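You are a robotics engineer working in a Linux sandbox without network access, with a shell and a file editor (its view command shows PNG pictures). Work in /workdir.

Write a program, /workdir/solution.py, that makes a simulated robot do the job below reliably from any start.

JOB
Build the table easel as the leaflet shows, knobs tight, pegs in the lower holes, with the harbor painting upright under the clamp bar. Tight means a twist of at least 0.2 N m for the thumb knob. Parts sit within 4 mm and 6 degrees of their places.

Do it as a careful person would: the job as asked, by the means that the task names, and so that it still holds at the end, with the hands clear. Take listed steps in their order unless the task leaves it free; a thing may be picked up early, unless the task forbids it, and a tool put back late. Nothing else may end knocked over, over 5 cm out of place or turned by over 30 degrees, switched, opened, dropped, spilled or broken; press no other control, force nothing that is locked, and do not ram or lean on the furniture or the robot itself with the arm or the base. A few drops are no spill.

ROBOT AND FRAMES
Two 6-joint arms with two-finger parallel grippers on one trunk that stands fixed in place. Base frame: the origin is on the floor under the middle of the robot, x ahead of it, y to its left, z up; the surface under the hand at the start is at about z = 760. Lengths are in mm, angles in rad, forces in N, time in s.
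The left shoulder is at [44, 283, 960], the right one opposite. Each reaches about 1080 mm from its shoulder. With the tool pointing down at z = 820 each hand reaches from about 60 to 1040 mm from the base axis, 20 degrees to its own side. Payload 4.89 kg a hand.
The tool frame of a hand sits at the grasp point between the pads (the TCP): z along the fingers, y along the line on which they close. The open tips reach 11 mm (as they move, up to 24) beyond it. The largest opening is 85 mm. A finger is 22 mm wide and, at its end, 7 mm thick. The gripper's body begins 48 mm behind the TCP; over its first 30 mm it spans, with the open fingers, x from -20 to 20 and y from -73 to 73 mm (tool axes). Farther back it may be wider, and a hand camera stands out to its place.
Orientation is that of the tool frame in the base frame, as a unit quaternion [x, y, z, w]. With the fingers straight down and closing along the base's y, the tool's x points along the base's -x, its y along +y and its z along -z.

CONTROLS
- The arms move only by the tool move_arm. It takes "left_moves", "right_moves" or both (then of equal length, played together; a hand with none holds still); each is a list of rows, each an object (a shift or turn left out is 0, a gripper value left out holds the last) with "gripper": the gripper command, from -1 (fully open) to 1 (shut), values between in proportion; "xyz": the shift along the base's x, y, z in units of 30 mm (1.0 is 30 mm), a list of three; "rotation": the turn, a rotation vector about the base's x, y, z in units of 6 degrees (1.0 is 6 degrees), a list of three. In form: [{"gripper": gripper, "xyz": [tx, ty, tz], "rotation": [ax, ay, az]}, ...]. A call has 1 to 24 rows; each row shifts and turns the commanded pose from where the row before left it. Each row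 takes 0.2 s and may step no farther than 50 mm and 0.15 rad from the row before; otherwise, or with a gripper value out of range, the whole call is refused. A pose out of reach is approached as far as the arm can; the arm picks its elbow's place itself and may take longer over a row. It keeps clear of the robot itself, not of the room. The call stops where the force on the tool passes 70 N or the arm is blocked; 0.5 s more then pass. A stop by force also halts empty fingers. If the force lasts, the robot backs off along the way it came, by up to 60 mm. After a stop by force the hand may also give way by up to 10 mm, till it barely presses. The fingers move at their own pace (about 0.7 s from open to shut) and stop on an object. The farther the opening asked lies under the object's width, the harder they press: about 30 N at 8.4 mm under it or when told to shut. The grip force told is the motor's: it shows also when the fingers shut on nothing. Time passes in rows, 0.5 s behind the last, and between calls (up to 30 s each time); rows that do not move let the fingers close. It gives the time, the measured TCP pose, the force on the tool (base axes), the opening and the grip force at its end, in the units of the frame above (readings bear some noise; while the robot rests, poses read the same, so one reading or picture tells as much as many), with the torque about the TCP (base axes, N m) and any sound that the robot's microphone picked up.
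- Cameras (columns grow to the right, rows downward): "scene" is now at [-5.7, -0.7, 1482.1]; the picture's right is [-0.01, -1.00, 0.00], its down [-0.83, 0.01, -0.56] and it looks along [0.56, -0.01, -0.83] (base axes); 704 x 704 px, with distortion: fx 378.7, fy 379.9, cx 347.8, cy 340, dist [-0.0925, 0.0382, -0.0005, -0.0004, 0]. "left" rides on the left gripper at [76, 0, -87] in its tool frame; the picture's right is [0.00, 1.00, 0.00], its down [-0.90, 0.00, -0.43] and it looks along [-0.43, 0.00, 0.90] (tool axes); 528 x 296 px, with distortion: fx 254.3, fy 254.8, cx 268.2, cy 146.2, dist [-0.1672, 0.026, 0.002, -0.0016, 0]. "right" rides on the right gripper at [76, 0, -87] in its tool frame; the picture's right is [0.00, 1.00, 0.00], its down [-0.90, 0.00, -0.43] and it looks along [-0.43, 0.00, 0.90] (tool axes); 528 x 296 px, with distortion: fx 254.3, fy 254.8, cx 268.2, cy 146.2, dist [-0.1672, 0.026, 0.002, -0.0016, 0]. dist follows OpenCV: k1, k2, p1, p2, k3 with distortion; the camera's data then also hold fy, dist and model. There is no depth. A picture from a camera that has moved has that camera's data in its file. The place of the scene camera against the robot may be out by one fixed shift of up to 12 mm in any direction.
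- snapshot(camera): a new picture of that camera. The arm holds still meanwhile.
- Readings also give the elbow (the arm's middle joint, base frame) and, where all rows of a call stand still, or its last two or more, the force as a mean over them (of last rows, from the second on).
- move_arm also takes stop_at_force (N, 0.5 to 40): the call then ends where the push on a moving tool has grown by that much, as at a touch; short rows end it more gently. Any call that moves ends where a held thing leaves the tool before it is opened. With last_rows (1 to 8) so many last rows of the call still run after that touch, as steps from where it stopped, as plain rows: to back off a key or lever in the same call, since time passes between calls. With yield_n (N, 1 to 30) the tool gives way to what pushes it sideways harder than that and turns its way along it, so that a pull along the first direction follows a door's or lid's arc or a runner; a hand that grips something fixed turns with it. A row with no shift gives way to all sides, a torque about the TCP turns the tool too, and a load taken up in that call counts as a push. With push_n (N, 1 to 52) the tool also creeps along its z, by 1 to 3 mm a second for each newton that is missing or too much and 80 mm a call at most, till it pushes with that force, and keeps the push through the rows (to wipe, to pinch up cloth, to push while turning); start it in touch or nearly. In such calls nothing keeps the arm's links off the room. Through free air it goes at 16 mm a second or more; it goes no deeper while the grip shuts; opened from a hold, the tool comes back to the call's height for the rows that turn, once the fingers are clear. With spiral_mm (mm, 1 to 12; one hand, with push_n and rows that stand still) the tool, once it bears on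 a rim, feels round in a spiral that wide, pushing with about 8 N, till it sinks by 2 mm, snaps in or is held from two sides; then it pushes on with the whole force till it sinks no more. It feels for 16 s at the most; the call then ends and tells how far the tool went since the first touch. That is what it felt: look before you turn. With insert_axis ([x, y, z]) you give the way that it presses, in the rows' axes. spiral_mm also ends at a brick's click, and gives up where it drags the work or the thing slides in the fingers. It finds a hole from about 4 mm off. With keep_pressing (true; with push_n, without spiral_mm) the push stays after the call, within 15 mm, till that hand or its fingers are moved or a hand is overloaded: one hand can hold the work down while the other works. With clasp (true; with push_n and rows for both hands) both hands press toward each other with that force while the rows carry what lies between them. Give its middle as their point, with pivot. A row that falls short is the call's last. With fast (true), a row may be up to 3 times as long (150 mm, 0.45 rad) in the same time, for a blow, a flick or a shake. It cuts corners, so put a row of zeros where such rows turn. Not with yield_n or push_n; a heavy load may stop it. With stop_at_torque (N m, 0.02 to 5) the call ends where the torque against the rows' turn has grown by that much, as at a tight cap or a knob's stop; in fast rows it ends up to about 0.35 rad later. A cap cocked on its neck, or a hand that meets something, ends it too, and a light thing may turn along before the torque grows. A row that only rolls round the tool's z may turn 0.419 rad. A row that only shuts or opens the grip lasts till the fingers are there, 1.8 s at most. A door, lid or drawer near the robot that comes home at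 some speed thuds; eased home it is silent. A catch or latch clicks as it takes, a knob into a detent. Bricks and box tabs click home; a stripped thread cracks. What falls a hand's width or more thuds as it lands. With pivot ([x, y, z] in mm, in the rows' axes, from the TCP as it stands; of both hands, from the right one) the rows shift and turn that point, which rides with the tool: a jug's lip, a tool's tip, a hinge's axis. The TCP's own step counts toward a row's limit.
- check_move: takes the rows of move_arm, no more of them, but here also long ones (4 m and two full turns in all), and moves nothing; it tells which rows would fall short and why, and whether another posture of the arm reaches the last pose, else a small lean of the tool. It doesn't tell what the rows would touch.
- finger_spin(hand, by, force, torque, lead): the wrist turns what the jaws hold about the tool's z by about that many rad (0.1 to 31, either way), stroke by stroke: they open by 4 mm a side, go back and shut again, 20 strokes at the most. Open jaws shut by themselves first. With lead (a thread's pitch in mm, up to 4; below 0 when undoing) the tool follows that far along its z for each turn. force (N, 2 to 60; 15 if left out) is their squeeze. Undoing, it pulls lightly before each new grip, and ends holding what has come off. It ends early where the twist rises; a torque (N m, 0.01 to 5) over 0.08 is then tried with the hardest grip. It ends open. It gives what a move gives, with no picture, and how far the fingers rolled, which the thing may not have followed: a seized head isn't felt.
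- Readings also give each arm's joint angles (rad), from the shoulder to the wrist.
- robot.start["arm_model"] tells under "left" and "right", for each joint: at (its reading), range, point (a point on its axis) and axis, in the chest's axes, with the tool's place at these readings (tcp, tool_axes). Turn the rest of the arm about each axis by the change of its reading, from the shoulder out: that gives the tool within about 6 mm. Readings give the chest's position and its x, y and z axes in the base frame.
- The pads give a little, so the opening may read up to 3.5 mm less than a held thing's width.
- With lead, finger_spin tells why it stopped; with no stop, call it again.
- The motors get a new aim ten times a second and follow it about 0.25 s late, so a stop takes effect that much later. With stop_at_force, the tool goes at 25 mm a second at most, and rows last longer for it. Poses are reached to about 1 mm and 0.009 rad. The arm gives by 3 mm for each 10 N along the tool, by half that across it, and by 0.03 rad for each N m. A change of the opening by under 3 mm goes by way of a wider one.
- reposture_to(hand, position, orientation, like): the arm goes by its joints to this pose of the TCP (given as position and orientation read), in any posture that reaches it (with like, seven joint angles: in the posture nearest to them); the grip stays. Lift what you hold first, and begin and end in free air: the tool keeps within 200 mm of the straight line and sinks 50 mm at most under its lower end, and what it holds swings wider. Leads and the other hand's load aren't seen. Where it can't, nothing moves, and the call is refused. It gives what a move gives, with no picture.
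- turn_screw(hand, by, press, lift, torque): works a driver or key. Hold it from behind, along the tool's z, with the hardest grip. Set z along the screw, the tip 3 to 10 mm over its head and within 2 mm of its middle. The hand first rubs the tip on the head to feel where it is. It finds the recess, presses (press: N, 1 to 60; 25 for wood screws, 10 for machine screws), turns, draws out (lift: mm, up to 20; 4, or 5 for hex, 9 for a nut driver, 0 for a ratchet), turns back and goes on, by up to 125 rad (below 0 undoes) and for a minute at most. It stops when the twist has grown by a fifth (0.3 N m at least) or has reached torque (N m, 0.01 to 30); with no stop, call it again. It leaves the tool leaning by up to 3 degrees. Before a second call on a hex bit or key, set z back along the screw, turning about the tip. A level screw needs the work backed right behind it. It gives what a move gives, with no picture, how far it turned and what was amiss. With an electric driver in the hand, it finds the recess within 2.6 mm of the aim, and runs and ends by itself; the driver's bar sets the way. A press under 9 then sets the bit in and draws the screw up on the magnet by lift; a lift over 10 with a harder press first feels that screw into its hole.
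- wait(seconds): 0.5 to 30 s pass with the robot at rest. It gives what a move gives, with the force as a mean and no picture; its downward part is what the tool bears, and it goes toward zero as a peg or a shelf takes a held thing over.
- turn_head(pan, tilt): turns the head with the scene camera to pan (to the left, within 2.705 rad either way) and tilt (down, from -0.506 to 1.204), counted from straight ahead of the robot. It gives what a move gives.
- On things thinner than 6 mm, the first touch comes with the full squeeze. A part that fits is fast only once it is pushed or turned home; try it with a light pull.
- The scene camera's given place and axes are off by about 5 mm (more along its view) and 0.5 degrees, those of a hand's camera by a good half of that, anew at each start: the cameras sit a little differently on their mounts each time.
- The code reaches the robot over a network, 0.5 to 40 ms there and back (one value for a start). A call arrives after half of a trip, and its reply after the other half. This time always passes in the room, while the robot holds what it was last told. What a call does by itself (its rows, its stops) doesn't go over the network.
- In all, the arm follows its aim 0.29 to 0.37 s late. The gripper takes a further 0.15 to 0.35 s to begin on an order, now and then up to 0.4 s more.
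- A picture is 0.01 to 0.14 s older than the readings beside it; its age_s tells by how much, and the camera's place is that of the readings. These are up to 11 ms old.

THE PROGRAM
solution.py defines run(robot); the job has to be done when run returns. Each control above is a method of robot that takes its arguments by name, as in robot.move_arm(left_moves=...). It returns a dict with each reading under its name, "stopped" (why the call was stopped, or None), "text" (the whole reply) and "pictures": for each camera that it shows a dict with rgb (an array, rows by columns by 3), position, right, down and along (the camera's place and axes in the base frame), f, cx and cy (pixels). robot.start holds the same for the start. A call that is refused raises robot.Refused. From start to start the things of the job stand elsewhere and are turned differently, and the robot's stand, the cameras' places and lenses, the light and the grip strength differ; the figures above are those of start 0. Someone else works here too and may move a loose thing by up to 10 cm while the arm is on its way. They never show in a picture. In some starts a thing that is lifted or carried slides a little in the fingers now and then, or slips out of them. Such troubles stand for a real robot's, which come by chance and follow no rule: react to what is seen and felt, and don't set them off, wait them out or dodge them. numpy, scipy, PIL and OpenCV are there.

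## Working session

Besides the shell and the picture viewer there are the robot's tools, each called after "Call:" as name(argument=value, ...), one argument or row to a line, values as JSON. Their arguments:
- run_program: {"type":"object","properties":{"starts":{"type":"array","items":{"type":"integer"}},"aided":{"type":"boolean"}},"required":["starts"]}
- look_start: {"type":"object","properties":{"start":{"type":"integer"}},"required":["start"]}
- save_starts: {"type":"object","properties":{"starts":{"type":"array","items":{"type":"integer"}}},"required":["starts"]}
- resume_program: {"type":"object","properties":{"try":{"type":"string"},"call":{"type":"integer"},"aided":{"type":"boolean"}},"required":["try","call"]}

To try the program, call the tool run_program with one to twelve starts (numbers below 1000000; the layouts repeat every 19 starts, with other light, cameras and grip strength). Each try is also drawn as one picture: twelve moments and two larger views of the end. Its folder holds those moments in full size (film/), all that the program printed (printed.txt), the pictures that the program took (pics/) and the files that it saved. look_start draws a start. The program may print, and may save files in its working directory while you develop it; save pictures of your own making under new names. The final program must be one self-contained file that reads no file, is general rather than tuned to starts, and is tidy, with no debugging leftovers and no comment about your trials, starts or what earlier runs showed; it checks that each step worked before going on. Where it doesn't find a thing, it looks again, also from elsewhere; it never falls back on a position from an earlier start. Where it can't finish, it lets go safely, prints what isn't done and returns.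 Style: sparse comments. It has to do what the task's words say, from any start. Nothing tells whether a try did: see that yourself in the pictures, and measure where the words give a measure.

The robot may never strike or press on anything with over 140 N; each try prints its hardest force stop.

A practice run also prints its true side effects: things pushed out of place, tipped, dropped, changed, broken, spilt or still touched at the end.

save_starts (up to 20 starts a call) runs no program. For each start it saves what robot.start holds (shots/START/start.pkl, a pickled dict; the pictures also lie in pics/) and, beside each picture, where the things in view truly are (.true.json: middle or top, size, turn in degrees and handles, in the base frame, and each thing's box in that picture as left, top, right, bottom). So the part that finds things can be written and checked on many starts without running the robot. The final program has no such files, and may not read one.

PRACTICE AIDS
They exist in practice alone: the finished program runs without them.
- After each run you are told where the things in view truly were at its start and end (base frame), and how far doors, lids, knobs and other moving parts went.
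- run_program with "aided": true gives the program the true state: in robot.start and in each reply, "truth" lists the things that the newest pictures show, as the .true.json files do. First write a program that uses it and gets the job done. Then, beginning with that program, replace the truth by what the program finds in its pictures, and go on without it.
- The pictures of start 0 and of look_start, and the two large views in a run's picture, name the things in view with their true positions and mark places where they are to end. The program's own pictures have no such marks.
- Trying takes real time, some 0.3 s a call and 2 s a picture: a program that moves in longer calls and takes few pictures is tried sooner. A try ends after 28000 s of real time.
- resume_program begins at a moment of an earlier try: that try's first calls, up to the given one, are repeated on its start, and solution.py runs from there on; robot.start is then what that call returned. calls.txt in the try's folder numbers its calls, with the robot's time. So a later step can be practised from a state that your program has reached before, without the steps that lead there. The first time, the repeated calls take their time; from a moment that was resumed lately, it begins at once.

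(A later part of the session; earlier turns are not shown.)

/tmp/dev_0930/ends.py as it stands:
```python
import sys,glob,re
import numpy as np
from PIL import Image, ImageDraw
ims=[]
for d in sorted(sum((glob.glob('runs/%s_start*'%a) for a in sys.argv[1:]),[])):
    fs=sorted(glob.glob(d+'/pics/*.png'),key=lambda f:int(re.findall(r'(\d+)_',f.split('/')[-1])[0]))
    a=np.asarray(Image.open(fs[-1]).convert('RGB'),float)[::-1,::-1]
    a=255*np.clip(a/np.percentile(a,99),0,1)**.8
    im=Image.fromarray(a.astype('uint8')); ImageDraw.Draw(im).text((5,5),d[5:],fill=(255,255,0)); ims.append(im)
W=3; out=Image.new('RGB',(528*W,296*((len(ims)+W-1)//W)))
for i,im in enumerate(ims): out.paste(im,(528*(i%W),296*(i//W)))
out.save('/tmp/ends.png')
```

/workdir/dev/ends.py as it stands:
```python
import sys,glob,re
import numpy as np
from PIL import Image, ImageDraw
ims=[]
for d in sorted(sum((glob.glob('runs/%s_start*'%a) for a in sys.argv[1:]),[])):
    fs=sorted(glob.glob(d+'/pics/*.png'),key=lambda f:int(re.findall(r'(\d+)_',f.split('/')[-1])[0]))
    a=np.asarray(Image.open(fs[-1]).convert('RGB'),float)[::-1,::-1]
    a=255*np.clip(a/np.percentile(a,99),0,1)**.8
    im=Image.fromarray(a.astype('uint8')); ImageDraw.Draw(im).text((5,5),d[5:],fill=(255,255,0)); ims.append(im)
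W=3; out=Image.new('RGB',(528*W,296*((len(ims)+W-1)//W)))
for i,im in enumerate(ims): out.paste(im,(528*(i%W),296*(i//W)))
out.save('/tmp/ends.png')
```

Call:
run_program(
  starts=[81,82,83,84,85,86,87,88,89,90,91,92],
)

```text
start 81: the program ran to its end; ended at 1683 s after 774 calls; force stops 0; side effects: none; picture: runs/023_start81/film.png
truly, at the start (base frame, mm): easel base middle [714.0, 42.0, 779.0], turned -91.0 degrees; socket rail middle [804.0, 339.0, 796.0], turned -94.0 degrees; easel post middle [625.0, 352.0, 783.0], turned -94.0 degrees; stop peg middle [663.0, -316.0, 775.0], turned -92.0 degrees; easel post middle [678.0, 348.0, 783.0], turned -94.0 degrees; stop peg middle [662.0, -366.0, 775.0], turned -92.0 degrees; easel ledge middle [738.0, 344.0, 787.0], turned -94.0 degrees; harbor painting middle [782.0, -205.0, 782.0], turned -92.0 degrees; clamp bar middle [688.0, -202.0, 780.0], turned -92.0 degrees; top rail middle [629.0, -200.0, 787.0], turned -92.0 degrees; thumb knob middle [667.0, -478.0, 770.0], turned 54.0 degrees; thumb knob middle [750.0, -481.0, 770.0], turned 55.0 degrees; easel post board middle [716.0, 345.0, 768.0], turned -94.0 degrees; easel knob board middle [722.0, -253.0, 770.0], turned -92.0 degrees
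truly, at the end (base frame, mm): easel base middle [714.0, 41.0, 779.0], turned -92.0 degrees; socket rail middle [715.0, 41.0, 808.0], turned -92.0 degrees; easel post middle [740.0, 85.0, 912.0], turned -2.0 degrees; stop peg middle [724.0, 85.0, 860.0], turned -90.0 degrees; easel post middle [738.0, -5.0, 912.0], turned -2.0 degrees; stop peg middle [721.0, -4.0, 860.0], turned -94.0 degrees; easel ledge middle [724.0, 41.0, 879.0], turned -92.0 degrees; harbor painting middle [732.0, 41.0, 933.0], turned -92.0 degrees; clamp bar middle [750.0, 40.0, 986.0], turned -92.0 degrees; top rail middle [764.0, 39.0, 1026.0], turned -92.0 degrees; thumb knob middle [717.0, 146.0, 802.0], turned 85.0 degrees; thumb knob middle [711.0, -64.0, 802.0], turned 53.0 degrees; easel post board middle [716.0, 345.0, 768.0], turned -94.0 degrees; easel knob board middle [722.0, -253.0, 770.0], turned -92.0 degrees
truly, parts that move: watercolour set lid turns from 0 (shut) to 184 (open) degrees: -0 at the start, -0 to -0 on the way, -0 at the end
The easel is built.

start 82: the program ran to its end; ended at 1879 s after 837 calls; force stops 0; side effects: none; picture: runs/023_start82/film.png
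truly, at the start (base frame, mm): easel base middle [705.0, 100.0, 779.0], turned -90.0 degrees; socket rail middle [758.0, 398.0, 796.0], turned -88.0 degrees; easel post middle [577.0, 391.0, 783.0], turned -88.0 degrees; stop peg middle [621.0, -264.0, 775.0], turned -90.0 degrees; easel post middle [631.0, 393.0, 783.0], turned -88.0 degrees; stop peg middle [621.0, -314.0, 775.0], turned -90.0 degrees; easel ledge middle [691.0, 396.0, 787.0], turned -88.0 degrees; harbor painting middle [736.0, -150.0, 782.0], turned -90.0 degrees; clamp bar middle [642.0, -150.0, 780.0], turned -90.0 degrees; top rail middle [632.0, -382.0, 771.0], turned -176.0 degrees; thumb knob middle [579.0, -187.0, 778.0], turned -175.0 degrees; thumb knob middle [552.0, -23.0, 770.0], turned -84.0 degrees; easel post board middle [669.0, 395.0, 768.0], turned -88.0 degrees; easel knob board middle [678.0, -200.0, 770.0], turned -90.0 degrees; easel leaflet middle [922.0, 100.0, 895.0], turned -90.0 degrees; empty half pan middle [895.0, -385.0, 767.0], turned -108.0 degrees
truly, at the end (base frame, mm): easel base middle [706.0, 101.0, 779.0], turned -91.0 degrees; socket rail middle [707.0, 101.0, 808.0], turned -91.0 degrees; easel post middle [731.0, 146.0, 912.0], turned -1.0 degrees; stop peg middle [713.0, 56.0, 860.0], turned -93.0 degrees; easel post middle [730.0, 56.0, 912.0], turned -1.0 degrees; stop peg middle [714.0, 145.0, 860.0], turned -83.0 degrees; easel ledge middle [715.0, 100.0, 879.0], turned -91.0 degrees; harbor painting middle [723.0, 100.0, 933.0], turned -91.0 degrees; clamp bar middle [741.0, 100.0, 985.0], turned -91.0 degrees; top rail middle [756.0, 100.0, 1026.0], turned -91.0 degrees; thumb knob middle [705.0, -4.0, 802.0], turned 94.0 degrees; thumb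 knob middle [707.0, 206.0, 802.0], turned 76.0 degrees; easel post board middle [669.0, 395.0, 768.0], turned -88.0 degrees; easel knob board middle [678.0, -200.0, 770.0], turned -90.0 degrees
truly, parts that move: watercolour set lid turns from 0 (shut) to 184 (open) degrees: -0 at the start, -0 to -0 on the way, -0 at the end
Trying again: the post slipped out of the fingers.
Trying again: the left hand did not arrive (stopped in row 3 (left hand): the held thing left the tool; the commanded pose is now the measured one).
The easel is built.

start 83: the program ran to its end; ended at 1854 s after 856 calls; force stops 0; side effects: none; picture: runs/023_start83/film.png
truly, at the start (base frame, mm): easel base middle [712.0, 66.0, 779.0], turned -176.0 degrees; socket rail middle [812.0, 347.0, 796.0], turned -95.0 degrees; easel post middle [605.0, 366.0, 776.0], turned -100.0 degrees; stop peg middle [671.0, -314.0, 775.0], turned -90.0 degrees; easel post middle [686.0, 358.0, 783.0], turned -95.0 degrees; stop peg middle [671.0, -364.0, 775.0], turned -90.0 degrees; easel ledge middle [746.0, 353.0, 787.0], turned -95.0 degrees; harbor painting middle [786.0, -200.0, 782.0], turned -90.0 degrees; clamp bar middle [692.0, -200.0, 780.0], turned -90.0 degrees; top rail middle [633.0, -200.0, 787.0], turned -90.0 degrees; thumb knob middle [705.0, -70.0, 770.0], turned -53.0 degrees; thumb knob middle [760.0, -384.0, 778.0], turned 83.0 degrees; easel post board middle [724.0, 355.0, 768.0], turned -95.0 degrees; easel knob board middle [728.0, -250.0, 770.0], turned -90.0 degrees; easel leaflet middle [972.0, 50.0, 895.0], turned -90.0 degrees
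truly, at the end (base frame, mm): easel base middle [712.0, 46.0, 779.0], turned -90.0 degrees; socket rail middle [713.0, 46.0, 808.0], turned -90.0 degrees; easel post middle [737.0, 1.0, 912.0], turned 0.0 degrees; stop peg middle [721.0, 1.0, 860.0], turned -93.0 degrees; easel post middle [736.0, 91.0, 912.0], turned 0.0 degrees; stop peg middle [720.0, 91.0, 860.0], turned -87.0 degrees; easel ledge middle [722.0, 46.0, 878.0], turned -90.0 degrees; harbor painting middle [731.0, 45.0, 933.0], turned -89.0 degrees; clamp bar middle [747.0, 46.0, 986.0], turned -90.0 degrees; top rail middle [761.0, 45.0, 1026.0], turned -90.0 degrees; thumb knob middle [712.0, 151.0, 802.0], turned 13.0 degrees; thumb knob middle [713.0, -59.0, 802.0], turned 79.0 degrees; easel post board middle [724.0, 355.0, 768.0], turned -95.0 degrees; easel knob board middle [728.0, -250.0, 770.0], turned -90.0 degrees
truly, parts that move: watercolour set lid turns from 0 (shut) to 184 (open) degrees: -0 at the start, -0 to -0 on the way, -0 at the end
The easel is built.

start 84: the program ran to its end; ended at 1785 s after 853 calls; force stops 0; side effects: none; picture: runs/023_start84/film.png
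truly, at the start (base frame, mm): easel base middle [739.0, 106.0, 779.0], turned -87.0 degrees; socket rail middle [811.0, 428.0, 796.0], turned -92.0 degrees; easel post middle [631.0, 433.0, 783.0], turned -92.0 degrees; stop peg middle [671.0, -264.0, 775.0], turned -90.0 degrees; easel post middle [685.0, 432.0, 783.0], turned -92.0 degrees; stop peg middle [671.0, -314.0, 775.0], turned -90.0 degrees; easel ledge middle [745.0, 430.0, 787.0], turned -92.0 degrees; harbor painting middle [786.0, -150.0, 782.0], turned -90.0 degrees; clamp bar middle [692.0, -150.0, 780.0], turned -90.0 degrees; top rail middle [607.0, 1.0, 775.0], turned 97.0 degrees; thumb knob middle [697.0, -422.0, 770.0], turned -21.0 degrees; thumb knob middle [588.0, -386.0, 770.0], turned 1.0 degrees; easel post board middle [723.0, 431.0, 768.0], turned -92.0 degrees; easel knob board middle [728.0, -200.0, 770.0], turned -90.0 degrees
truly, at the end (base frame, mm): easel base middle [738.0, 107.0, 779.0], turned -86.0 degrees; socket rail middle [738.0, 107.0, 808.0], turned -86.0 degrees; easel post middle [759.0, 153.0, 912.0], turned 4.0 degrees; stop peg middle [749.0, 63.0, 860.0], turned -89.0 degrees; easel post middle [765.0, 64.0, 912.0], turned 4.0 degrees; stop peg middle [742.0, 152.0, 860.0], turned -85.0 degrees; easel ledge middle [747.0, 107.0, 878.0], turned -86.0 degrees; harbor painting middle [756.0, 109.0, 933.0], turned -87.0 degrees; clamp bar middle [773.0, 110.0, 986.0], turned -86.0 degrees; top rail middle [787.0, 111.0, 1026.0], turned 94.0 degrees; thumb knob middle [744.0, 2.0, 802.0], turned -21.0 degrees; thumb knob middle [731.0, 212.0, 802.0], turned -21.0 degrees; easel post board middle [723.0, 431.0, 768.0], turned -92.0 degrees
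truly, parts that move: watercolour set lid turns from 0 (shut) to 184 (open) degrees: -0 at the start, -0 to -0 on the way, -0 at the end
The easel is built.

start 85: the program ran to its end; ended at 1868 s after 847 calls; force stops 0; side effects: none; picture: runs/023_start85/film.png
truly, at the start (base frame, mm): easel base middle [739.0, 61.0, 779.0], turned -96.0 degrees; socket rail middle [808.0, 407.0, 796.0], turned -86.0 degrees; easel post middle [630.0, 379.0, 783.0], turned -86.0 degrees; stop peg middle [671.0, -314.0, 775.0], turned -90.0 degrees; easel post middle [684.0, 383.0, 783.0], turned -86.0 degrees; stop peg middle [671.0, -364.0, 775.0], turned -90.0 degrees; easel ledge middle [744.0, 387.0, 787.0], turned -86.0 degrees; harbor painting middle [786.0, -200.0, 782.0], turned -90.0 degrees; clamp bar middle [692.0, -200.0, 780.0], turned -90.0 degrees; top rail middle [687.0, -423.0, 771.0], turned -176.0 degrees; thumb knob middle [738.0, -371.0, 778.0], turned -153.0 degrees; thumb knob middle [586.0, -215.0, 770.0], turned -46.0 degrees; easel knob board middle [728.0, -250.0, 770.0], turned -90.0 degrees; easel post board middle [722.0, 386.0, 768.0], turned -86.0 degrees
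truly, at the end (base frame, mm): easel base middle [738.0, 62.0, 779.0], turned -96.0 degrees; socket rail middle [739.0, 62.0, 808.0], turned -96.0 degrees; easel post middle [757.0, 14.0, 912.0], turned -7.0 degrees; stop peg middle [741.0, 16.0, 860.0], turned -102.0 degrees; easel post middle [767.0, 104.0, 912.0], turned -7.0 degrees; stop peg middle [750.0, 105.0, 860.0], turned -94.0 degrees; easel ledge middle [747.0, 60.0, 879.0], turned -96.0 degrees; harbor painting middle [755.0, 59.0, 933.0], turned -96.0 degrees; clamp bar middle [773.0, 57.0, 986.0], turned -96.0 degrees; top rail middle [788.0, 55.0, 1026.0], turned -96.0 degrees; thumb knob middle [728.0, -43.0, 802.0], turned 135.0 degrees; thumb knob middle [749.0, 166.0, 802.0], turned -70.0 degrees; easel post board middle [722.0, 386.0, 768.0], turned -86.0 degrees; easel knob board middle [728.0, -249.0, 770.0], turned -90.0 degrees
truly, parts that move: watercolour set lid turns from 0 (shut) to 184 (open) degrees: -0 at the start, -0 to -0 on the way, -0 at the end
Trying again: the ledge slipped out of the fingers.
The easel is built.

start 86: the program ran to its end; ended at 1726 s after 797 calls; force stops 0; side effects: none; picture: runs/023_start86/film.png
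truly, at the start (base frame, mm): easel base middle [649.0, 102.0, 779.0], turned -89.0 degrees; socket rail middle [716.0, 406.0, 796.0], turned -91.0 degrees; easel post middle [501.0, 469.0, 773.0], turned -85.0 degrees; stop peg middle [571.0, -264.0, 775.0], turned -90.0 degrees; easel post middle [590.0, 407.0, 783.0], turned -91.0 degrees; stop peg middle [571.0, -314.0, 775.0], turned -90.0 degrees; easel ledge middle [650.0, 406.0, 787.0], turned -91.0 degrees; harbor painting middle [686.0, -150.0, 782.0], turned -90.0 degrees; clamp bar middle [592.0, -150.0, 780.0], turned -90.0 degrees; top rail middle [686.0, -390.0, 776.0], turned 66.0 degrees; thumb knob middle [547.0, -395.0, 770.0], turned 126.0 degrees; thumb knob middle [512.0, -120.0, 778.0], turned 11.0 degrees; easel knob board middle [628.0, -200.0, 770.0], turned -90.0 degrees; easel post board middle [628.0, 407.0, 768.0], turned -91.0 degrees; watercolour set lid middle [884.0, -275.0, 779.0], turned to -0.0 degrees (shut 0.0, open 184.0); pocket watercolour set middle [885.0, -275.0, 768.0], turned -86.0 degrees
truly, at the end (base frame, mm): easel base middle [649.0, 101.0, 779.0], turned -89.0 degrees; socket rail middle [650.0, 100.0, 808.0], turned -89.0 degrees; easel post middle [675.0, 56.0, 912.0], turned 1.0 degrees; stop peg middle [659.0, 55.0, 860.0], turned -91.0 degrees; easel post middle [673.0, 145.0, 912.0], turned 0.0 degrees; stop peg middle [657.0, 145.0, 860.0], turned -82.0 degrees; easel ledge middle [659.0, 101.0, 878.0], turned -89.0 degrees; harbor painting middle [669.0, 101.0, 933.0], turned -89.0 degrees; clamp bar middle [685.0, 101.0, 986.0], turned -89.0 degrees; top rail middle [699.0, 101.0, 1026.0], turned 91.0 degrees; thumb knob middle [651.0, -4.0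, 802.0], turned 118.0 degrees; thumb knob middle [647.0, 206.0, 802.0], turned 29.0 degrees; easel post board middle [628.0, 407.0, 768.0], turned -91.0 degrees; easel knob board middle [628.0, -200.0, 770.0], turned -90.0 degrees
truly, parts that move: watercolour set lid turns from 0 (shut) to 184 (open) degrees: -0 at the start, -0 to -0 on the way, -0 at the end
The easel is built.

start 87: the program ran to its end; ended at 1719 s after 788 calls; force stops 0; side effects: none; picture: runs/023_start87/film.png
truly, at the start (base frame, mm): easel base middle [705.0, 50.0, 779.0], turned -90.0 degrees; socket rail middle [763.0, 358.0, 796.0], turned -92.0 degrees; easel post middle [583.0, 363.0, 783.0], turned -92.0 degrees; stop peg middle [621.0, -314.0, 775.0], turned -90.0 degrees; easel post middle [637.0, 362.0, 783.0], turned -92.0 degrees; stop peg middle [621.0, -364.0, 775.0], turned -90.0 degrees; easel ledge middle [697.0, 360.0, 787.0], turned -92.0 degrees; harbor painting middle [736.0, -200.0, 782.0], turned -90.0 degrees; clamp bar middle [718.0, -452.0, 767.0], turned -164.0 degrees; top rail middle [573.0, -100.0, 782.0], turned 104.0 degrees; thumb knob middle [758.0, -308.0, 778.0], turned 47.0 degrees; thumb knob middle [643.0, -184.0, 778.0], turned -81.0 degrees; easel knob board middle [678.0, -250.0, 770.0], turned -90.0 degrees; easel post board middle [675.0, 360.0, 768.0], turned -92.0 degrees; empty half pan middle [895.0, -435.0, 767.0], turned -108.0 degrees; watercolour set lid middle [934.0, -325.0, 779.0], turned to -0.0 degrees (shut 0.0, open 184.0)
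truly, at the end (base frame, mm): easel base middle [705.0, 49.0, 779.0], turned -90.0 degrees; socket rail middle [705.0, 50.0, 808.0], turned -91.0 degrees; easel post middle [729.0, 94.0, 912.0], turned 0.0 degrees; stop peg middle [712.0, 5.0, 860.0], turned -96.0 degrees; easel post middle [728.0, 4.0, 912.0], turned 0.0 degrees; stop peg middle [712.0, 94.0, 860.0], turned -88.0 degrees; easel ledge middle [714.0, 49.0, 878.0], turned -91.0 degrees; harbor painting middle [723.0, 48.0, 933.0], turned -91.0 degrees; clamp bar middle [739.0, 49.0, 986.0], turned -91.0 degrees; top rail middle [753.0, 50.0, 1026.0], turned 89.0 degrees; thumb knob middle [704.0, -56.0, 802.0], turned -39.0 degrees; thumb knob middle [706.0, 154.0, 802.0], turned -87.0 degrees; easel post board middle [675.0, 360.0, 768.0], turned -92.0 degrees; easel knob board middle [678.0, -250.0, 770.0], turned -90.0 degrees
truly, parts that move: watercolour set lid turns from 0 (shut) to 184 (open) degrees: -0 at the start, -0 to -0 on the way, -0 at the end
The easel is built.

start 88: the program ran to its end; ended at 1791 s after 817 calls; force stops 0; side effects: none; picture: runs/023_start88/film.png
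truly, at the start (base frame, mm): easel base middle [745.0, -3.0, 779.0], turned -90.0 degrees; socket rail middle [815.0, 319.0, 796.0], turned -92.0 degrees; easel post middle [635.0, 325.0, 783.0], turned -92.0 degrees; stop peg middle [671.0, -364.0, 775.0], turned -90.0 degrees; easel post middle [689.0, 323.0, 783.0], turned -92.0 degrees; stop peg middle [671.0, -414.0, 775.0], turned -90.0 degrees; easel ledge middle [749.0, 321.0, 787.0], turned -92.0 degrees; harbor painting middle [786.0, -250.0, 782.0], turned -90.0 degrees; clamp bar middle [692.0, -250.0, 780.0], turned -90.0 degrees; top rail middle [586.0, -351.0, 774.0], turned -87.0 degrees; thumb knob middle [746.0, -357.0, 778.0], turned -88.0 degrees; thumb knob middle [616.0, -129.0, 770.0], turned -163.0 degrees; easel knob board middle [728.0, -300.0, 770.0], turned -90.0 degrees; easel post board middle [727.0, 322.0, 768.0], turned -92.0 degrees; watercolour set lid middle [984.0, -375.0, 779.0], turned to -0.0 degrees (shut 0.0, open 184.0); empty half pan middle [945.0, -485.0, 767.0], turned -108.0 degrees
truly, at the end (base frame, mm): easel base middle [743.0, -4.0, 779.0], turned -90.0 degrees; socket rail middle [743.0, -3.0, 808.0], turned -90.0 degrees; easel post middle [767.0, -48.0, 912.0], turned 0.0 degrees; stop peg middle [751.0, -48.0, 860.0], turned -96.0 degrees; easel post middle [766.0, 42.0, 912.0], turned 1.0 degrees; stop peg middle [750.0, 41.0, 860.0], turned -83.0 degrees; easel ledge middle [751.0, -3.0, 879.0], turned -90.0 degrees; harbor painting middle [760.0, -4.0, 933.0], turned -90.0 degrees; clamp bar middle [777.0, -3.0, 986.0], turned -90.0 degrees; top rail middle [791.0, -2.0, 1026.0], turned 90.0 degrees; thumb knob middle [743.0, 101.0, 802.0],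 turned -114.0 degrees; thumb knob middle [744.0, -109.0, 802.0], turned -178.0 degrees; easel post board middle [727.0, 322.0, 768.0], turned -92.0 degrees; easel knob board middle [728.0, -300.0, 770.0], turned -90.0 degrees
truly, parts that move: watercolour set lid turns from 0 (shut) to 184 (open) degrees: -0 at the start, -0 to -0 on the way, -0 at the end
The easel is built.

start 89: the program ran to its end; ended at 2120 s after 934 calls; force stops 0; side effects: none; picture: runs/023_start89/film.png
truly, at the start (base frame, mm): easel base middle [739.0, 91.0, 779.0], turned -92.0 degrees; socket rail middle [805.0, 414.0, 796.0], turned -90.0 degrees; easel post middle [604.0, 443.0, 780.0], turned 79.0 degrees; stop peg middle [671.0, -264.0, 775.0], turned -90.0 degrees; easel post middle [678.0, 413.0, 783.0], turned -90.0 degrees; stop peg middle [671.0, -314.0, 775.0], turned -90.0 degrees; easel ledge middle [738.0, 414.0, 787.0], turned -90.0 degrees; harbor painting middle [786.0, -150.0, 782.0], turned -90.0 degrees; clamp bar middle [692.0, -150.0, 780.0], turned -90.0 degrees; top rail middle [633.0, -150.0, 787.0], turned -90.0 degrees; thumb knob middle [769.0, -376.0, 770.0], turned -175.0 degrees; thumb knob middle [779.0, -276.0, 778.0], turned -136.0 degrees; easel knob board middle [728.0, -200.0, 770.0], turned -90.0 degrees; easel post board middle [716.0, 414.0, 768.0], turned -90.0 degrees; empty half pan middle [945.0, -385.0, 767.0], turned -108.0 degrees; watercolour set lid middle [984.0, -275.0, 779.0], turned to -0.0 degrees (shut 0.0, open 184.0)
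truly, at the end (base frame, mm): easel base middle [738.0, 92.0, 779.0], turned -91.0 degrees; socket rail middle [739.0, 92.0, 808.0], turned -91.0 degrees; easel post middle [763.0, 137.0, 912.0], turned -1.0 degrees; stop peg middle [745.0, 48.0, 860.0], turned -93.0 degrees; easel post middle [761.0, 47.0, 912.0], turned -1.0 degrees; stop peg middle [746.0, 137.0, 860.0], turned -88.0 degrees; easel ledge middle [747.0, 93.0, 879.0], turned -91.0 degrees; harbor painting middle [756.0, 93.0, 933.0], turned -91.0 degrees; clamp bar middle [773.0, 93.0, 986.0], turned -91.0 degrees; top rail middle [787.0, 93.0, 1026.0], turned -91.0 degrees; thumb knob middle [736.0, -13.0, 802.0], turned -91.0 degrees; thumb knob middle [740.0, 197.0, 802.0], turned -155.0 degrees; easel post board middle [716.0, 414.0, 768.0], turned -90.0 degrees
truly, parts that move: watercolour set lid turns from 0 (shut) to 184 (open) degrees: -0 at the start, -0 to -0 on the way, -0 at the end
Trying again: the post slipped out of the fingers.
Trying again: the left hand did not arrive (stopped in row 3 (left hand): the held thing left the tool; the commanded pose is now the measured one).
Trying again: the painting slipped out of the fingers.
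Trying again: the right hand did not arrive (stopped in row 1 (right hand): the held thing left the tool; the commanded pose is now the measured one).
The easel is built.

start 90: the program ran to its end; ended at 1801 s after 795 calls; force stops 0; side effects: none; picture: runs/023_start90/film.png
truly, at the start (base frame, mm): easel base middle [722.0, 106.0, 779.0], turned -89.0 degrees; socket rail middle [828.0, 491.0, 796.0], turned 94.0 degrees; easel post middle [630.0, 426.0, 783.0], turned -86.0 degrees; stop peg middle [671.0, -264.0, 775.0], turned -90.0 degrees; easel post middle [684.0, 429.0, 783.0], turned -86.0 degrees; stop peg middle [671.0, -314.0, 775.0], turned -90.0 degrees; easel ledge middle [743.0, 433.0, 787.0], turned -86.0 degrees; harbor painting middle [786.0, -150.0, 782.0], turned -90.0 degrees; clamp bar middle [839.0, -386.0, 772.0], turned -22.0 degrees; top rail middle [593.0, -207.0, 775.0], turned -94.0 degrees; thumb knob middle [676.0, -102.0, 778.0], turned 154.0 degrees; thumb knob middle [803.0, -298.0, 778.0], turned -172.0 degrees; easel knob board middle [728.0, -200.0, 770.0], turned -90.0 degrees
truly, at the end (base frame, mm): easel base middle [719.0, 107.0, 779.0], turned -89.0 degrees; socket rail middle [720.0, 106.0, 808.0], turned -89.0 degrees; easel post middle [745.0, 62.0, 912.0], turned 2.0 degrees; stop peg middle [729.0, 62.0, 860.0], turned -91.0 degrees; easel post middle [743.0, 152.0, 912.0], turned 2.0 degrees; stop peg middle [726.0, 151.0, 860.0], turned -86.0 degrees; easel ledge middle [729.0, 107.0, 879.0], turned -89.0 degrees; harbor painting middle [737.0, 107.0, 933.0], turned -89.0 degrees; clamp bar middle [754.0, 108.0, 986.0], turned -89.0 degrees; top rail middle [769.0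, 108.0, 1026.0], turned -89.0 degrees; thumb knob middle [717.0, 212.0, 802.0], turned 65.0 degrees; thumb knob middle [722.0, 2.0, 802.0], turned 177.0 degrees; easel post board middle [721.0, 431.0, 768.0], turned -86.0 degrees
truly, parts that move: watercolour set lid turns from 0 (shut) to 184 (open) degrees: -0 at the start, -0 to -0 on the way, -0 at the end
The easel is built.

start 91: the program ran to its end; ended at 1767 s after 824 calls; force stops 0; side effects: none; picture: runs/023_start91/film.png
truly, at the start (base frame, mm): easel base middle [723.0, 49.0, 779.0], turned -5.0 degrees; socket rail middle [807.0, 363.0, 796.0], turned -91.0 degrees; easel post middle [632.0, 314.0, 781.0], turned 90.0 degrees; stop peg middle [671.0, -314.0, 775.0], turned -90.0 degrees; easel post middle [579.0, 302.0, 767.0], turned -91.0 degrees; stop peg middle [671.0, -364.0, 775.0], turned -90.0 degrees; easel ledge middle [740.0, 364.0, 787.0], turned -91.0 degrees; harbor painting middle [786.0, -200.0, 782.0], turned -90.0 degrees; clamp bar middle [692.0, -200.0, 780.0], turned -90.0 degrees; top rail middle [633.0, -200.0, 787.0], turned -90.0 degrees; thumb knob middle [794.0, -439.0, 770.0], turned 140.0 degrees; thumb knob middle [626.0, -427.0, 770.0], turned -111.0 degrees; easel post board middle [718.0, 364.0, 768.0], turned -91.0 degrees; easel knob board middle [728.0, -250.0, 770.0], turned -90.0 degrees
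truly, at the end (base frame, mm): easel base middle [707.0, 48.0, 779.0], turned -90.0 degrees; socket rail middle [708.0, 49.0, 808.0], turned -90.0 degrees; easel post middle [732.0, 4.0, 912.0], turned 0.0 degrees; stop peg middle [715.0, 4.0, 860.0], turned -92.0 degrees; easel post middle [732.0, 94.0, 912.0], turned 0.0 degrees; stop peg middle [715.0, 93.0, 860.0], turned -84.0 degrees; easel ledge middle [716.0, 49.0, 879.0], turned -90.0 degrees; harbor painting middle [725.0, 48.0, 933.0], turned -90.0 degrees; clamp bar middle [742.0, 49.0, 986.0], turned -90.0 degrees; top rail middle [756.0, 49.0, 1026.0], turned -90.0 degrees; thumb knob middle [707.0, -57.0, 802.0], turned 60.0 degrees; thumb knob middle [707.0, 153.0, 802.0], turned 169.0 degrees; easel post board middle [718.0, 364.0, 768.0], turned -91.0 degrees; easel knob board middle [728.0, -250.0, 770.0], turned -90.0 degrees
truly, parts that move: watercolour set lid turns from 0 (shut) to 184 (open) degrees: -0 at the start, -0 to -0 on the way, -0 at the end
The easel is built.

start 92: the program ran to its end; ended at 1810 s after 809 calls; force stops 0; side effects: none; picture: runs/023_start92/film.png
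truly, at the start (base frame, mm): easel base middle [749.0, 10.0, 779.0], turned -89.0 degrees; socket rail middle [816.0, 300.0, 796.0], turned -90.0 degrees; easel post middle [601.0, 302.0, 772.0], turned 87.0 degrees; stop peg middle [671.0, -364.0, 775.0], turned -90.0 degrees; easel post middle [690.0, 300.0, 783.0], turned -90.0 degrees; stop peg middle [671.0, -414.0, 775.0], turned -90.0 degrees; easel ledge middle [750.0, 300.0, 787.0], turned -90.0 degrees; harbor painting middle [786.0, -250.0, 782.0], turned -90.0 degrees; clamp bar middle [647.0, -259.0, 775.0], turned -21.0 degrees; top rail middle [809.0, -475.0, 772.0], turned 12.0 degrees; thumb knob middle [583.0, -350.0, 773.0], turned -87.0 degrees; thumb knob middle [616.0, -114.0, 770.0], turned 27.0 degrees; easel knob board middle [728.0, -300.0, 770.0], turned -90.0 degrees; easel post board middle [728.0, 300.0, 768.0], turned -90.0 degrees; empty half pan middle [945.0, -485.0, 767.0], turned -108.0 degrees; watercolour set lid middle [984.0, -375.0, 779.0], turned to -0.0 degrees (shut 0.0, open 184.0)
truly, at the end (base frame, mm): easel base middle [749.0, 13.0, 779.0], turned -89.0 degrees; socket rail middle [749.0, 13.0, 808.0], turned -89.0 degrees; easel post middle [772.0, 58.0, 912.0], turned 1.0 degrees; stop peg middle [757.0, -32.0, 860.0], turned -92.0 degrees; easel post middle [773.0, -32.0, 912.0], turned 1.0 degrees; stop peg middle [755.0, 58.0, 860.0], turned -87.0 degrees; easel ledge middle [757.0, 12.0, 879.0], turned -89.0 degrees; harbor painting middle [766.0, 12.0, 933.0], turned -89.0 degrees; clamp bar middle [783.0, 13.0, 986.0], turned -90.0 degrees; top rail middle [798.0, 13.0, 1026.0], turned 90.0 degrees; thumb knob middle [751.0, -92.0, 802.0], turned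 87.0 degrees; thumb knob middle [747.0, 118.0, 802.0], turned 22.0 degrees; easel knob board middle [728.0, -300.0, 770.0], turned -90.0 degrees; easel post board middle [728.0, 300.0, 768.0], turned -90.0 degrees
truly, parts that move: watercolour set lid turns from 0 (shut) to 184 (open) degrees: -0 at the start, -0 to -0 on the way, -0 at the end
The easel is built.
```

```bash
cd /workdir && python dev/ends.py 023 && cmp solution.py dev/final_v2.py && cmp solution.py runs/023_start92/solution.py && echo same; cut -c1-230 /tmp/rest5.log | grep -E "FAIL|CRASH|Counter"; cut -c1-230 /tmp/peg5.log | grep -E "FAIL|CRASH|Counter"; pgrep -fa t_rescue | head -3
```

```text
same
24 1 9 clamp bar FAIL 'timeout' [847.  27. 768.] base [ 30. 142. -12.]  ['the clamp bar cannot be grasped where it lies.'] 200s
38 4 10 top rail FAIL 'timeout' [854. -52. 774.] base [101. 125.  -4.] nudge nudge nudge nudge nudge [] 200s
132 18 10 top rail FAIL [809. -28. 774.] base [-24. 152.  -6.]  ['the top rail cannot be grasped where it lies.'] 120s
Counter({('post', 'ok'): 20, ('socket rail', 'ok'): 10, ('ledge', 'ok'): 10, ('painting', 'ok'): 9, ('clamp bar', 'ok'): 9, ('top rail', 'ok'): 6, ('top rail', 'FAIL'): 2, ('clamp bar', 'FAIL'): 1})
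Counter({('peg', 'ok'): 74})
```

View /tmp/ends.png

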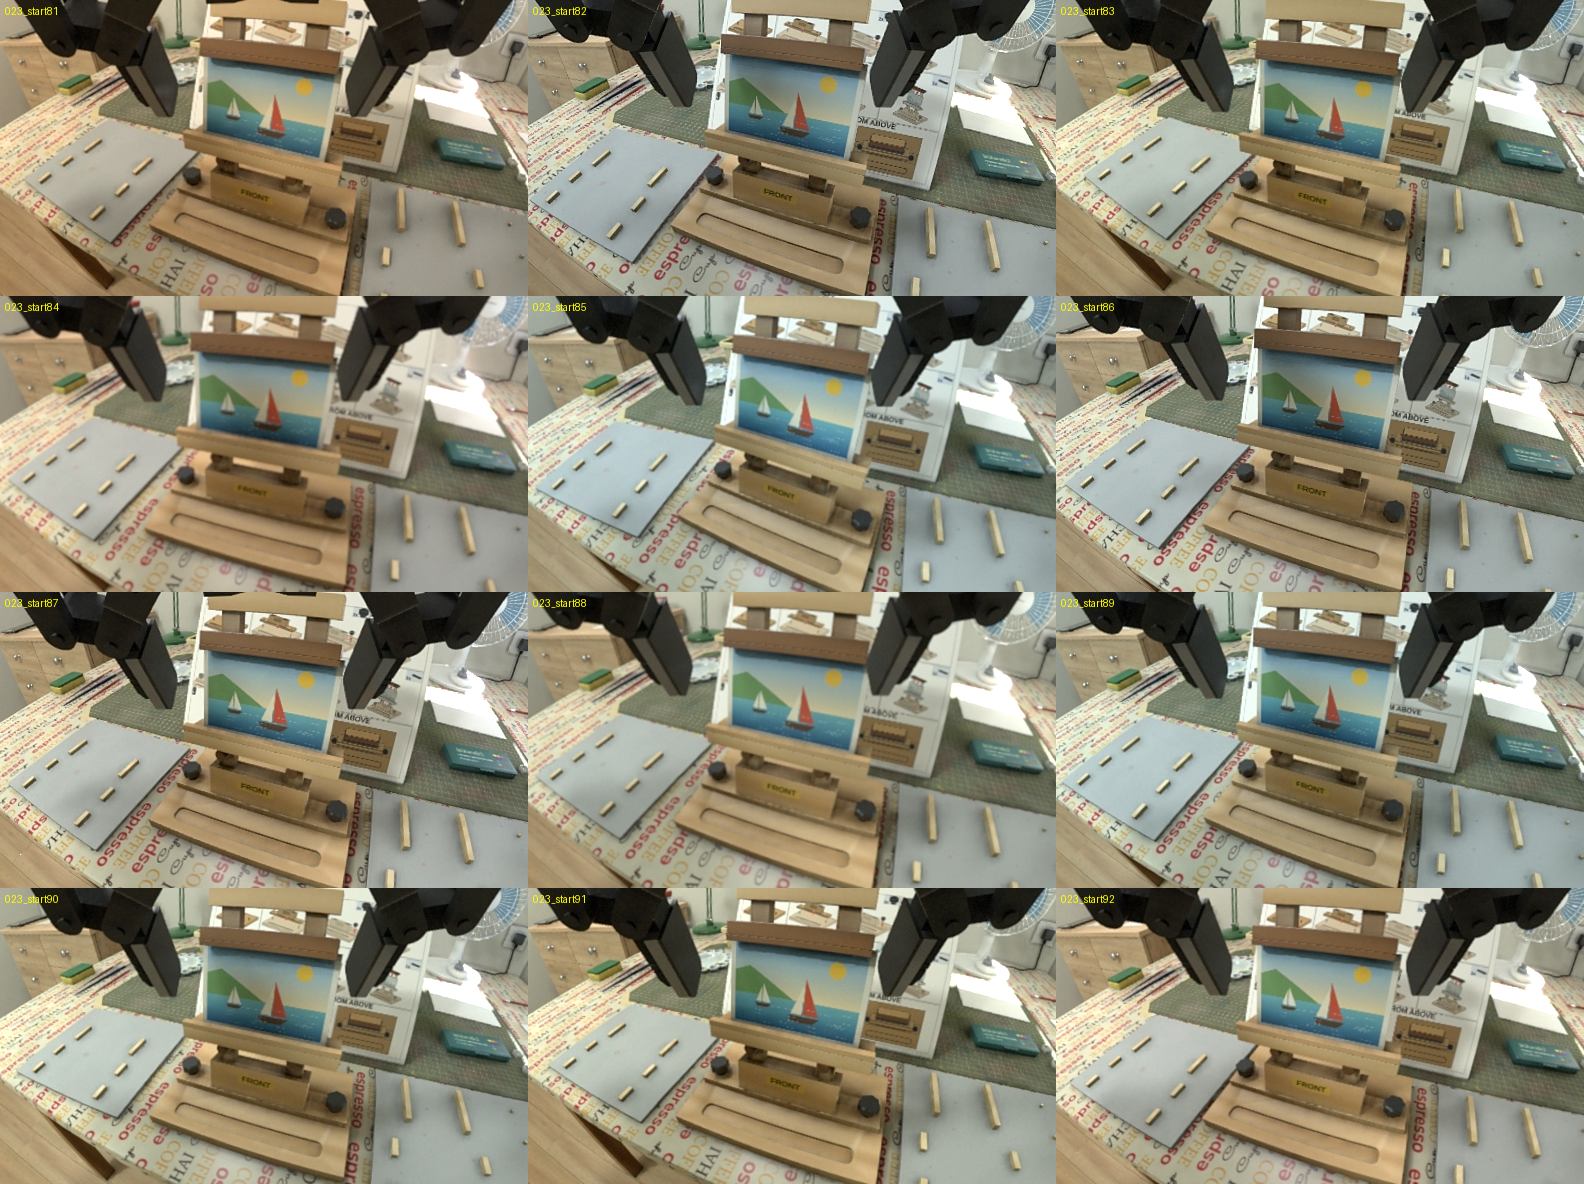

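View /workdir/runs/023_start89/film.png

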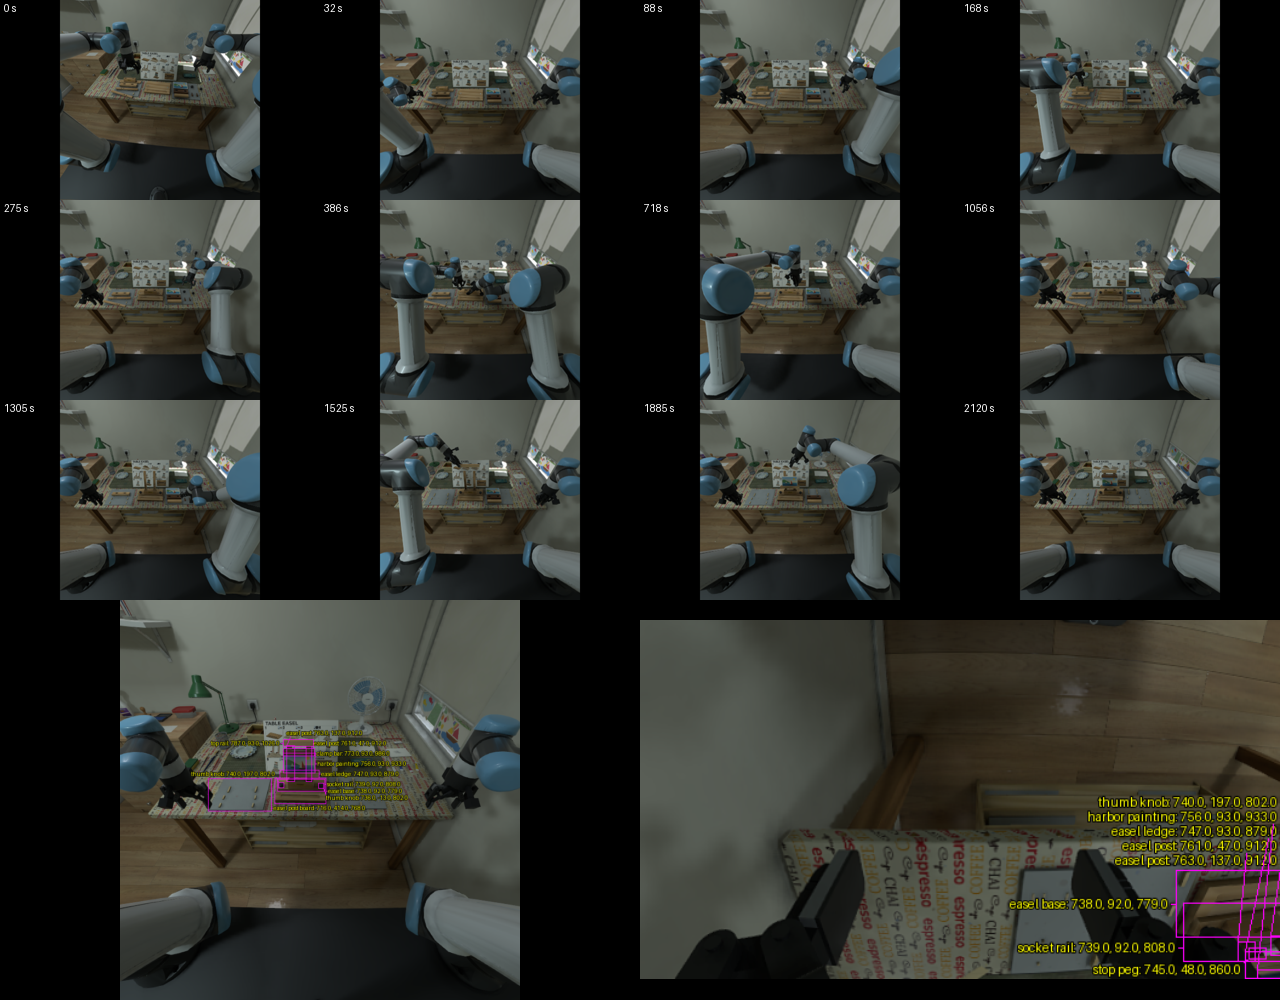

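```bash
cd /workdir && cmp solution.py runs/023_start92/solution.py && echo "solution.py = the file that was run"
echo "--- finger_spin stop reasons in logged runs"; grep -h " spin \|^spin " runs/0{17,18,21}_*/printed.txt | sed -E 's/^.*spin //' | cut -c1-150 | sed -E 's/[-0-9.]+ rad.*//; s/\[.*//' | sort | uniq -c | sort -rn | head
echo "--- sample"; grep -h "spin" runs/018_start38/printed.txt | cut -c1-260
echo "--- comments, imports, prints"; grep -nE "#|^import|^from|print\(" solution.py | cut -c1-150
echo "--- leftovers"; grep -nEi "truth|pickle|\bopen\(|imwrite|\.save\(|sleep|\blog\(|checkpoint|debug" solution.py
```

```text
solution.py = the file that was run
--- finger_spin stop reasons in logged runs
     47 None : 15.708 
     15 None : 16.406 
      9 None : 17.104 
      6 None : 16.93
      6 None : 15.533 
      4 None : 16.581 
      3 the twist at the wrist rose to the torque asked for : 4.154
      3 the twist at the wrist rose to the torque asked for : 4.014
      3 the twist at the wrist rose to the torque asked for : 3.997
      3 the twist at the wrist rose to the torque asked for : 3.56
--- sample
[170 395s] spin None : 16.581 [ 675.8 -106.2  826.5] 2.95
[171 458s] spin None : 15.708 [ 675.1 -106.8  824.9] 1.35
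[172 493s] spin the twist at the wrist rose to the torque asked for : 3.56
[245 676s] spin None : 16.755 [642.5 101.3 827.4] 2.79
[246 739s] spin None : 15.708 [642.6 101.5 826.2] 1.59
[247 773s] spin the twist at the wrist rose to the torque asked for : 3.56
--- comments, imports, prints
2:import collections
3:import functools
4:import itertools
6:import cv2
7:import numpy as np
8:from scipy.optimize import least_squares
9:from scipy.spatial.transform import Rotation
22:# ---------------------------------------------------------------- geometry
170:# ---------------------------------------------------------------- kinematics
296:# ---------------------------------------------------------------- pictures
506:# ---------------------------------------------------------------- shapes of the parts
760:# ---------------------------------------------------------------- fitting a shape to pictures
1074:# ---------------------------------------------------------------- arms
1368:# ---------------------------------------------------------------- what is known of the table
1370:# Survey targets (ahead of the leaflet's foot, to the hand's side) with the camera's heading, lean and distance.
1633:# ---------------------------------------------------------------- choosing grasps
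1828:# ---------------------------------------------------------------- taking and putting down
2030:# ---------------------------------------------------------------- parts that lie badly
2166:# ---------------------------------------------------------------- joining parts
2420:            print(f"Trying again: {trouble}.")
2437:            print(f"Trying again: {trouble}.")
2506:            print(f"While withdrawing: {trouble}.")
2519:        print(f"Giving up: {cause}.")
2522:    print("Not in place: " + ", ".join(missing) + "." if missing else "The easel is built.")
--- leftovers
388:            logs = np.log(cv2.GaussianBlur(self.rgb, (0, 0), 0.7) + 4)
391:            level = np.log(cv2.blur(np.minimum(light, np.percentile(light, 70)).astype(np.float32), (41, 41)) + 4)
975:    detector, logs = cv2.createLineSegmentDetector(quant=1.2), np.log(view.rgb + 12)
1064:    light, best = np.log(cv2.GaussianBlur(view.rgb[..., 1], (0, 0), 1.0) + 4), (0.0, None)
```

```bash
cd /workdir && for d in runs/022_start* runs/023_start*; do n=$(grep -c "Trying again" $d/printed.txt); [ "$n" -gt 0 ] && { echo "== $d"; cut -c1-130 $d/printed.txt; }; done; echo; cat runs/02[23]_start*/printed.txt | grep -c "The easel is built"; grep finger_spin runs/023_start92/calls.txt
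```

```text
== runs/022_start69
Trying again: the ledge slipped out of the fingers.
The easel is built.
== runs/022_start73
Trying again: the socket rail slipped out of the fingers.
Trying again: the socket rail slipped out of the fingers.
Trying again: the left hand did not arrive (stopped in row 1 (left hand): the held thing left the tool; the commanded pose is now 
Trying again: the knob slipped out of the fingers.
The easel is built.
== runs/022_start75
Trying again: the peg slipped out of the fingers.
The easel is built.
== runs/023_start82
Trying again: the post slipped out of the fingers.
Trying again: the left hand did not arrive (stopped in row 3 (left hand): the held thing left the tool; the commanded pose is now 
The easel is built.
== runs/023_start85
Trying again: the ledge slipped out of the fingers.
The easel is built.
== runs/023_start89
Trying again: the post slipped out of the fingers.
Trying again: the left hand did not arrive (stopped in row 3 (left hand): the held thing left the tool; the commanded pose is now 
Trying again: the painting slipped out of the fingers.
Trying again: the right hand did not arrive (stopped in row 1 (right hand): the held thing left the tool; the commanded pose is no
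The easel is built.

24
170 392.7 s finger_spin
171 458.2 s finger_spin
172 494.9 s finger_spin
264 726.6 s finger_spin
265 791.6 s finger_spin
266 827.5 s finger_spin
```

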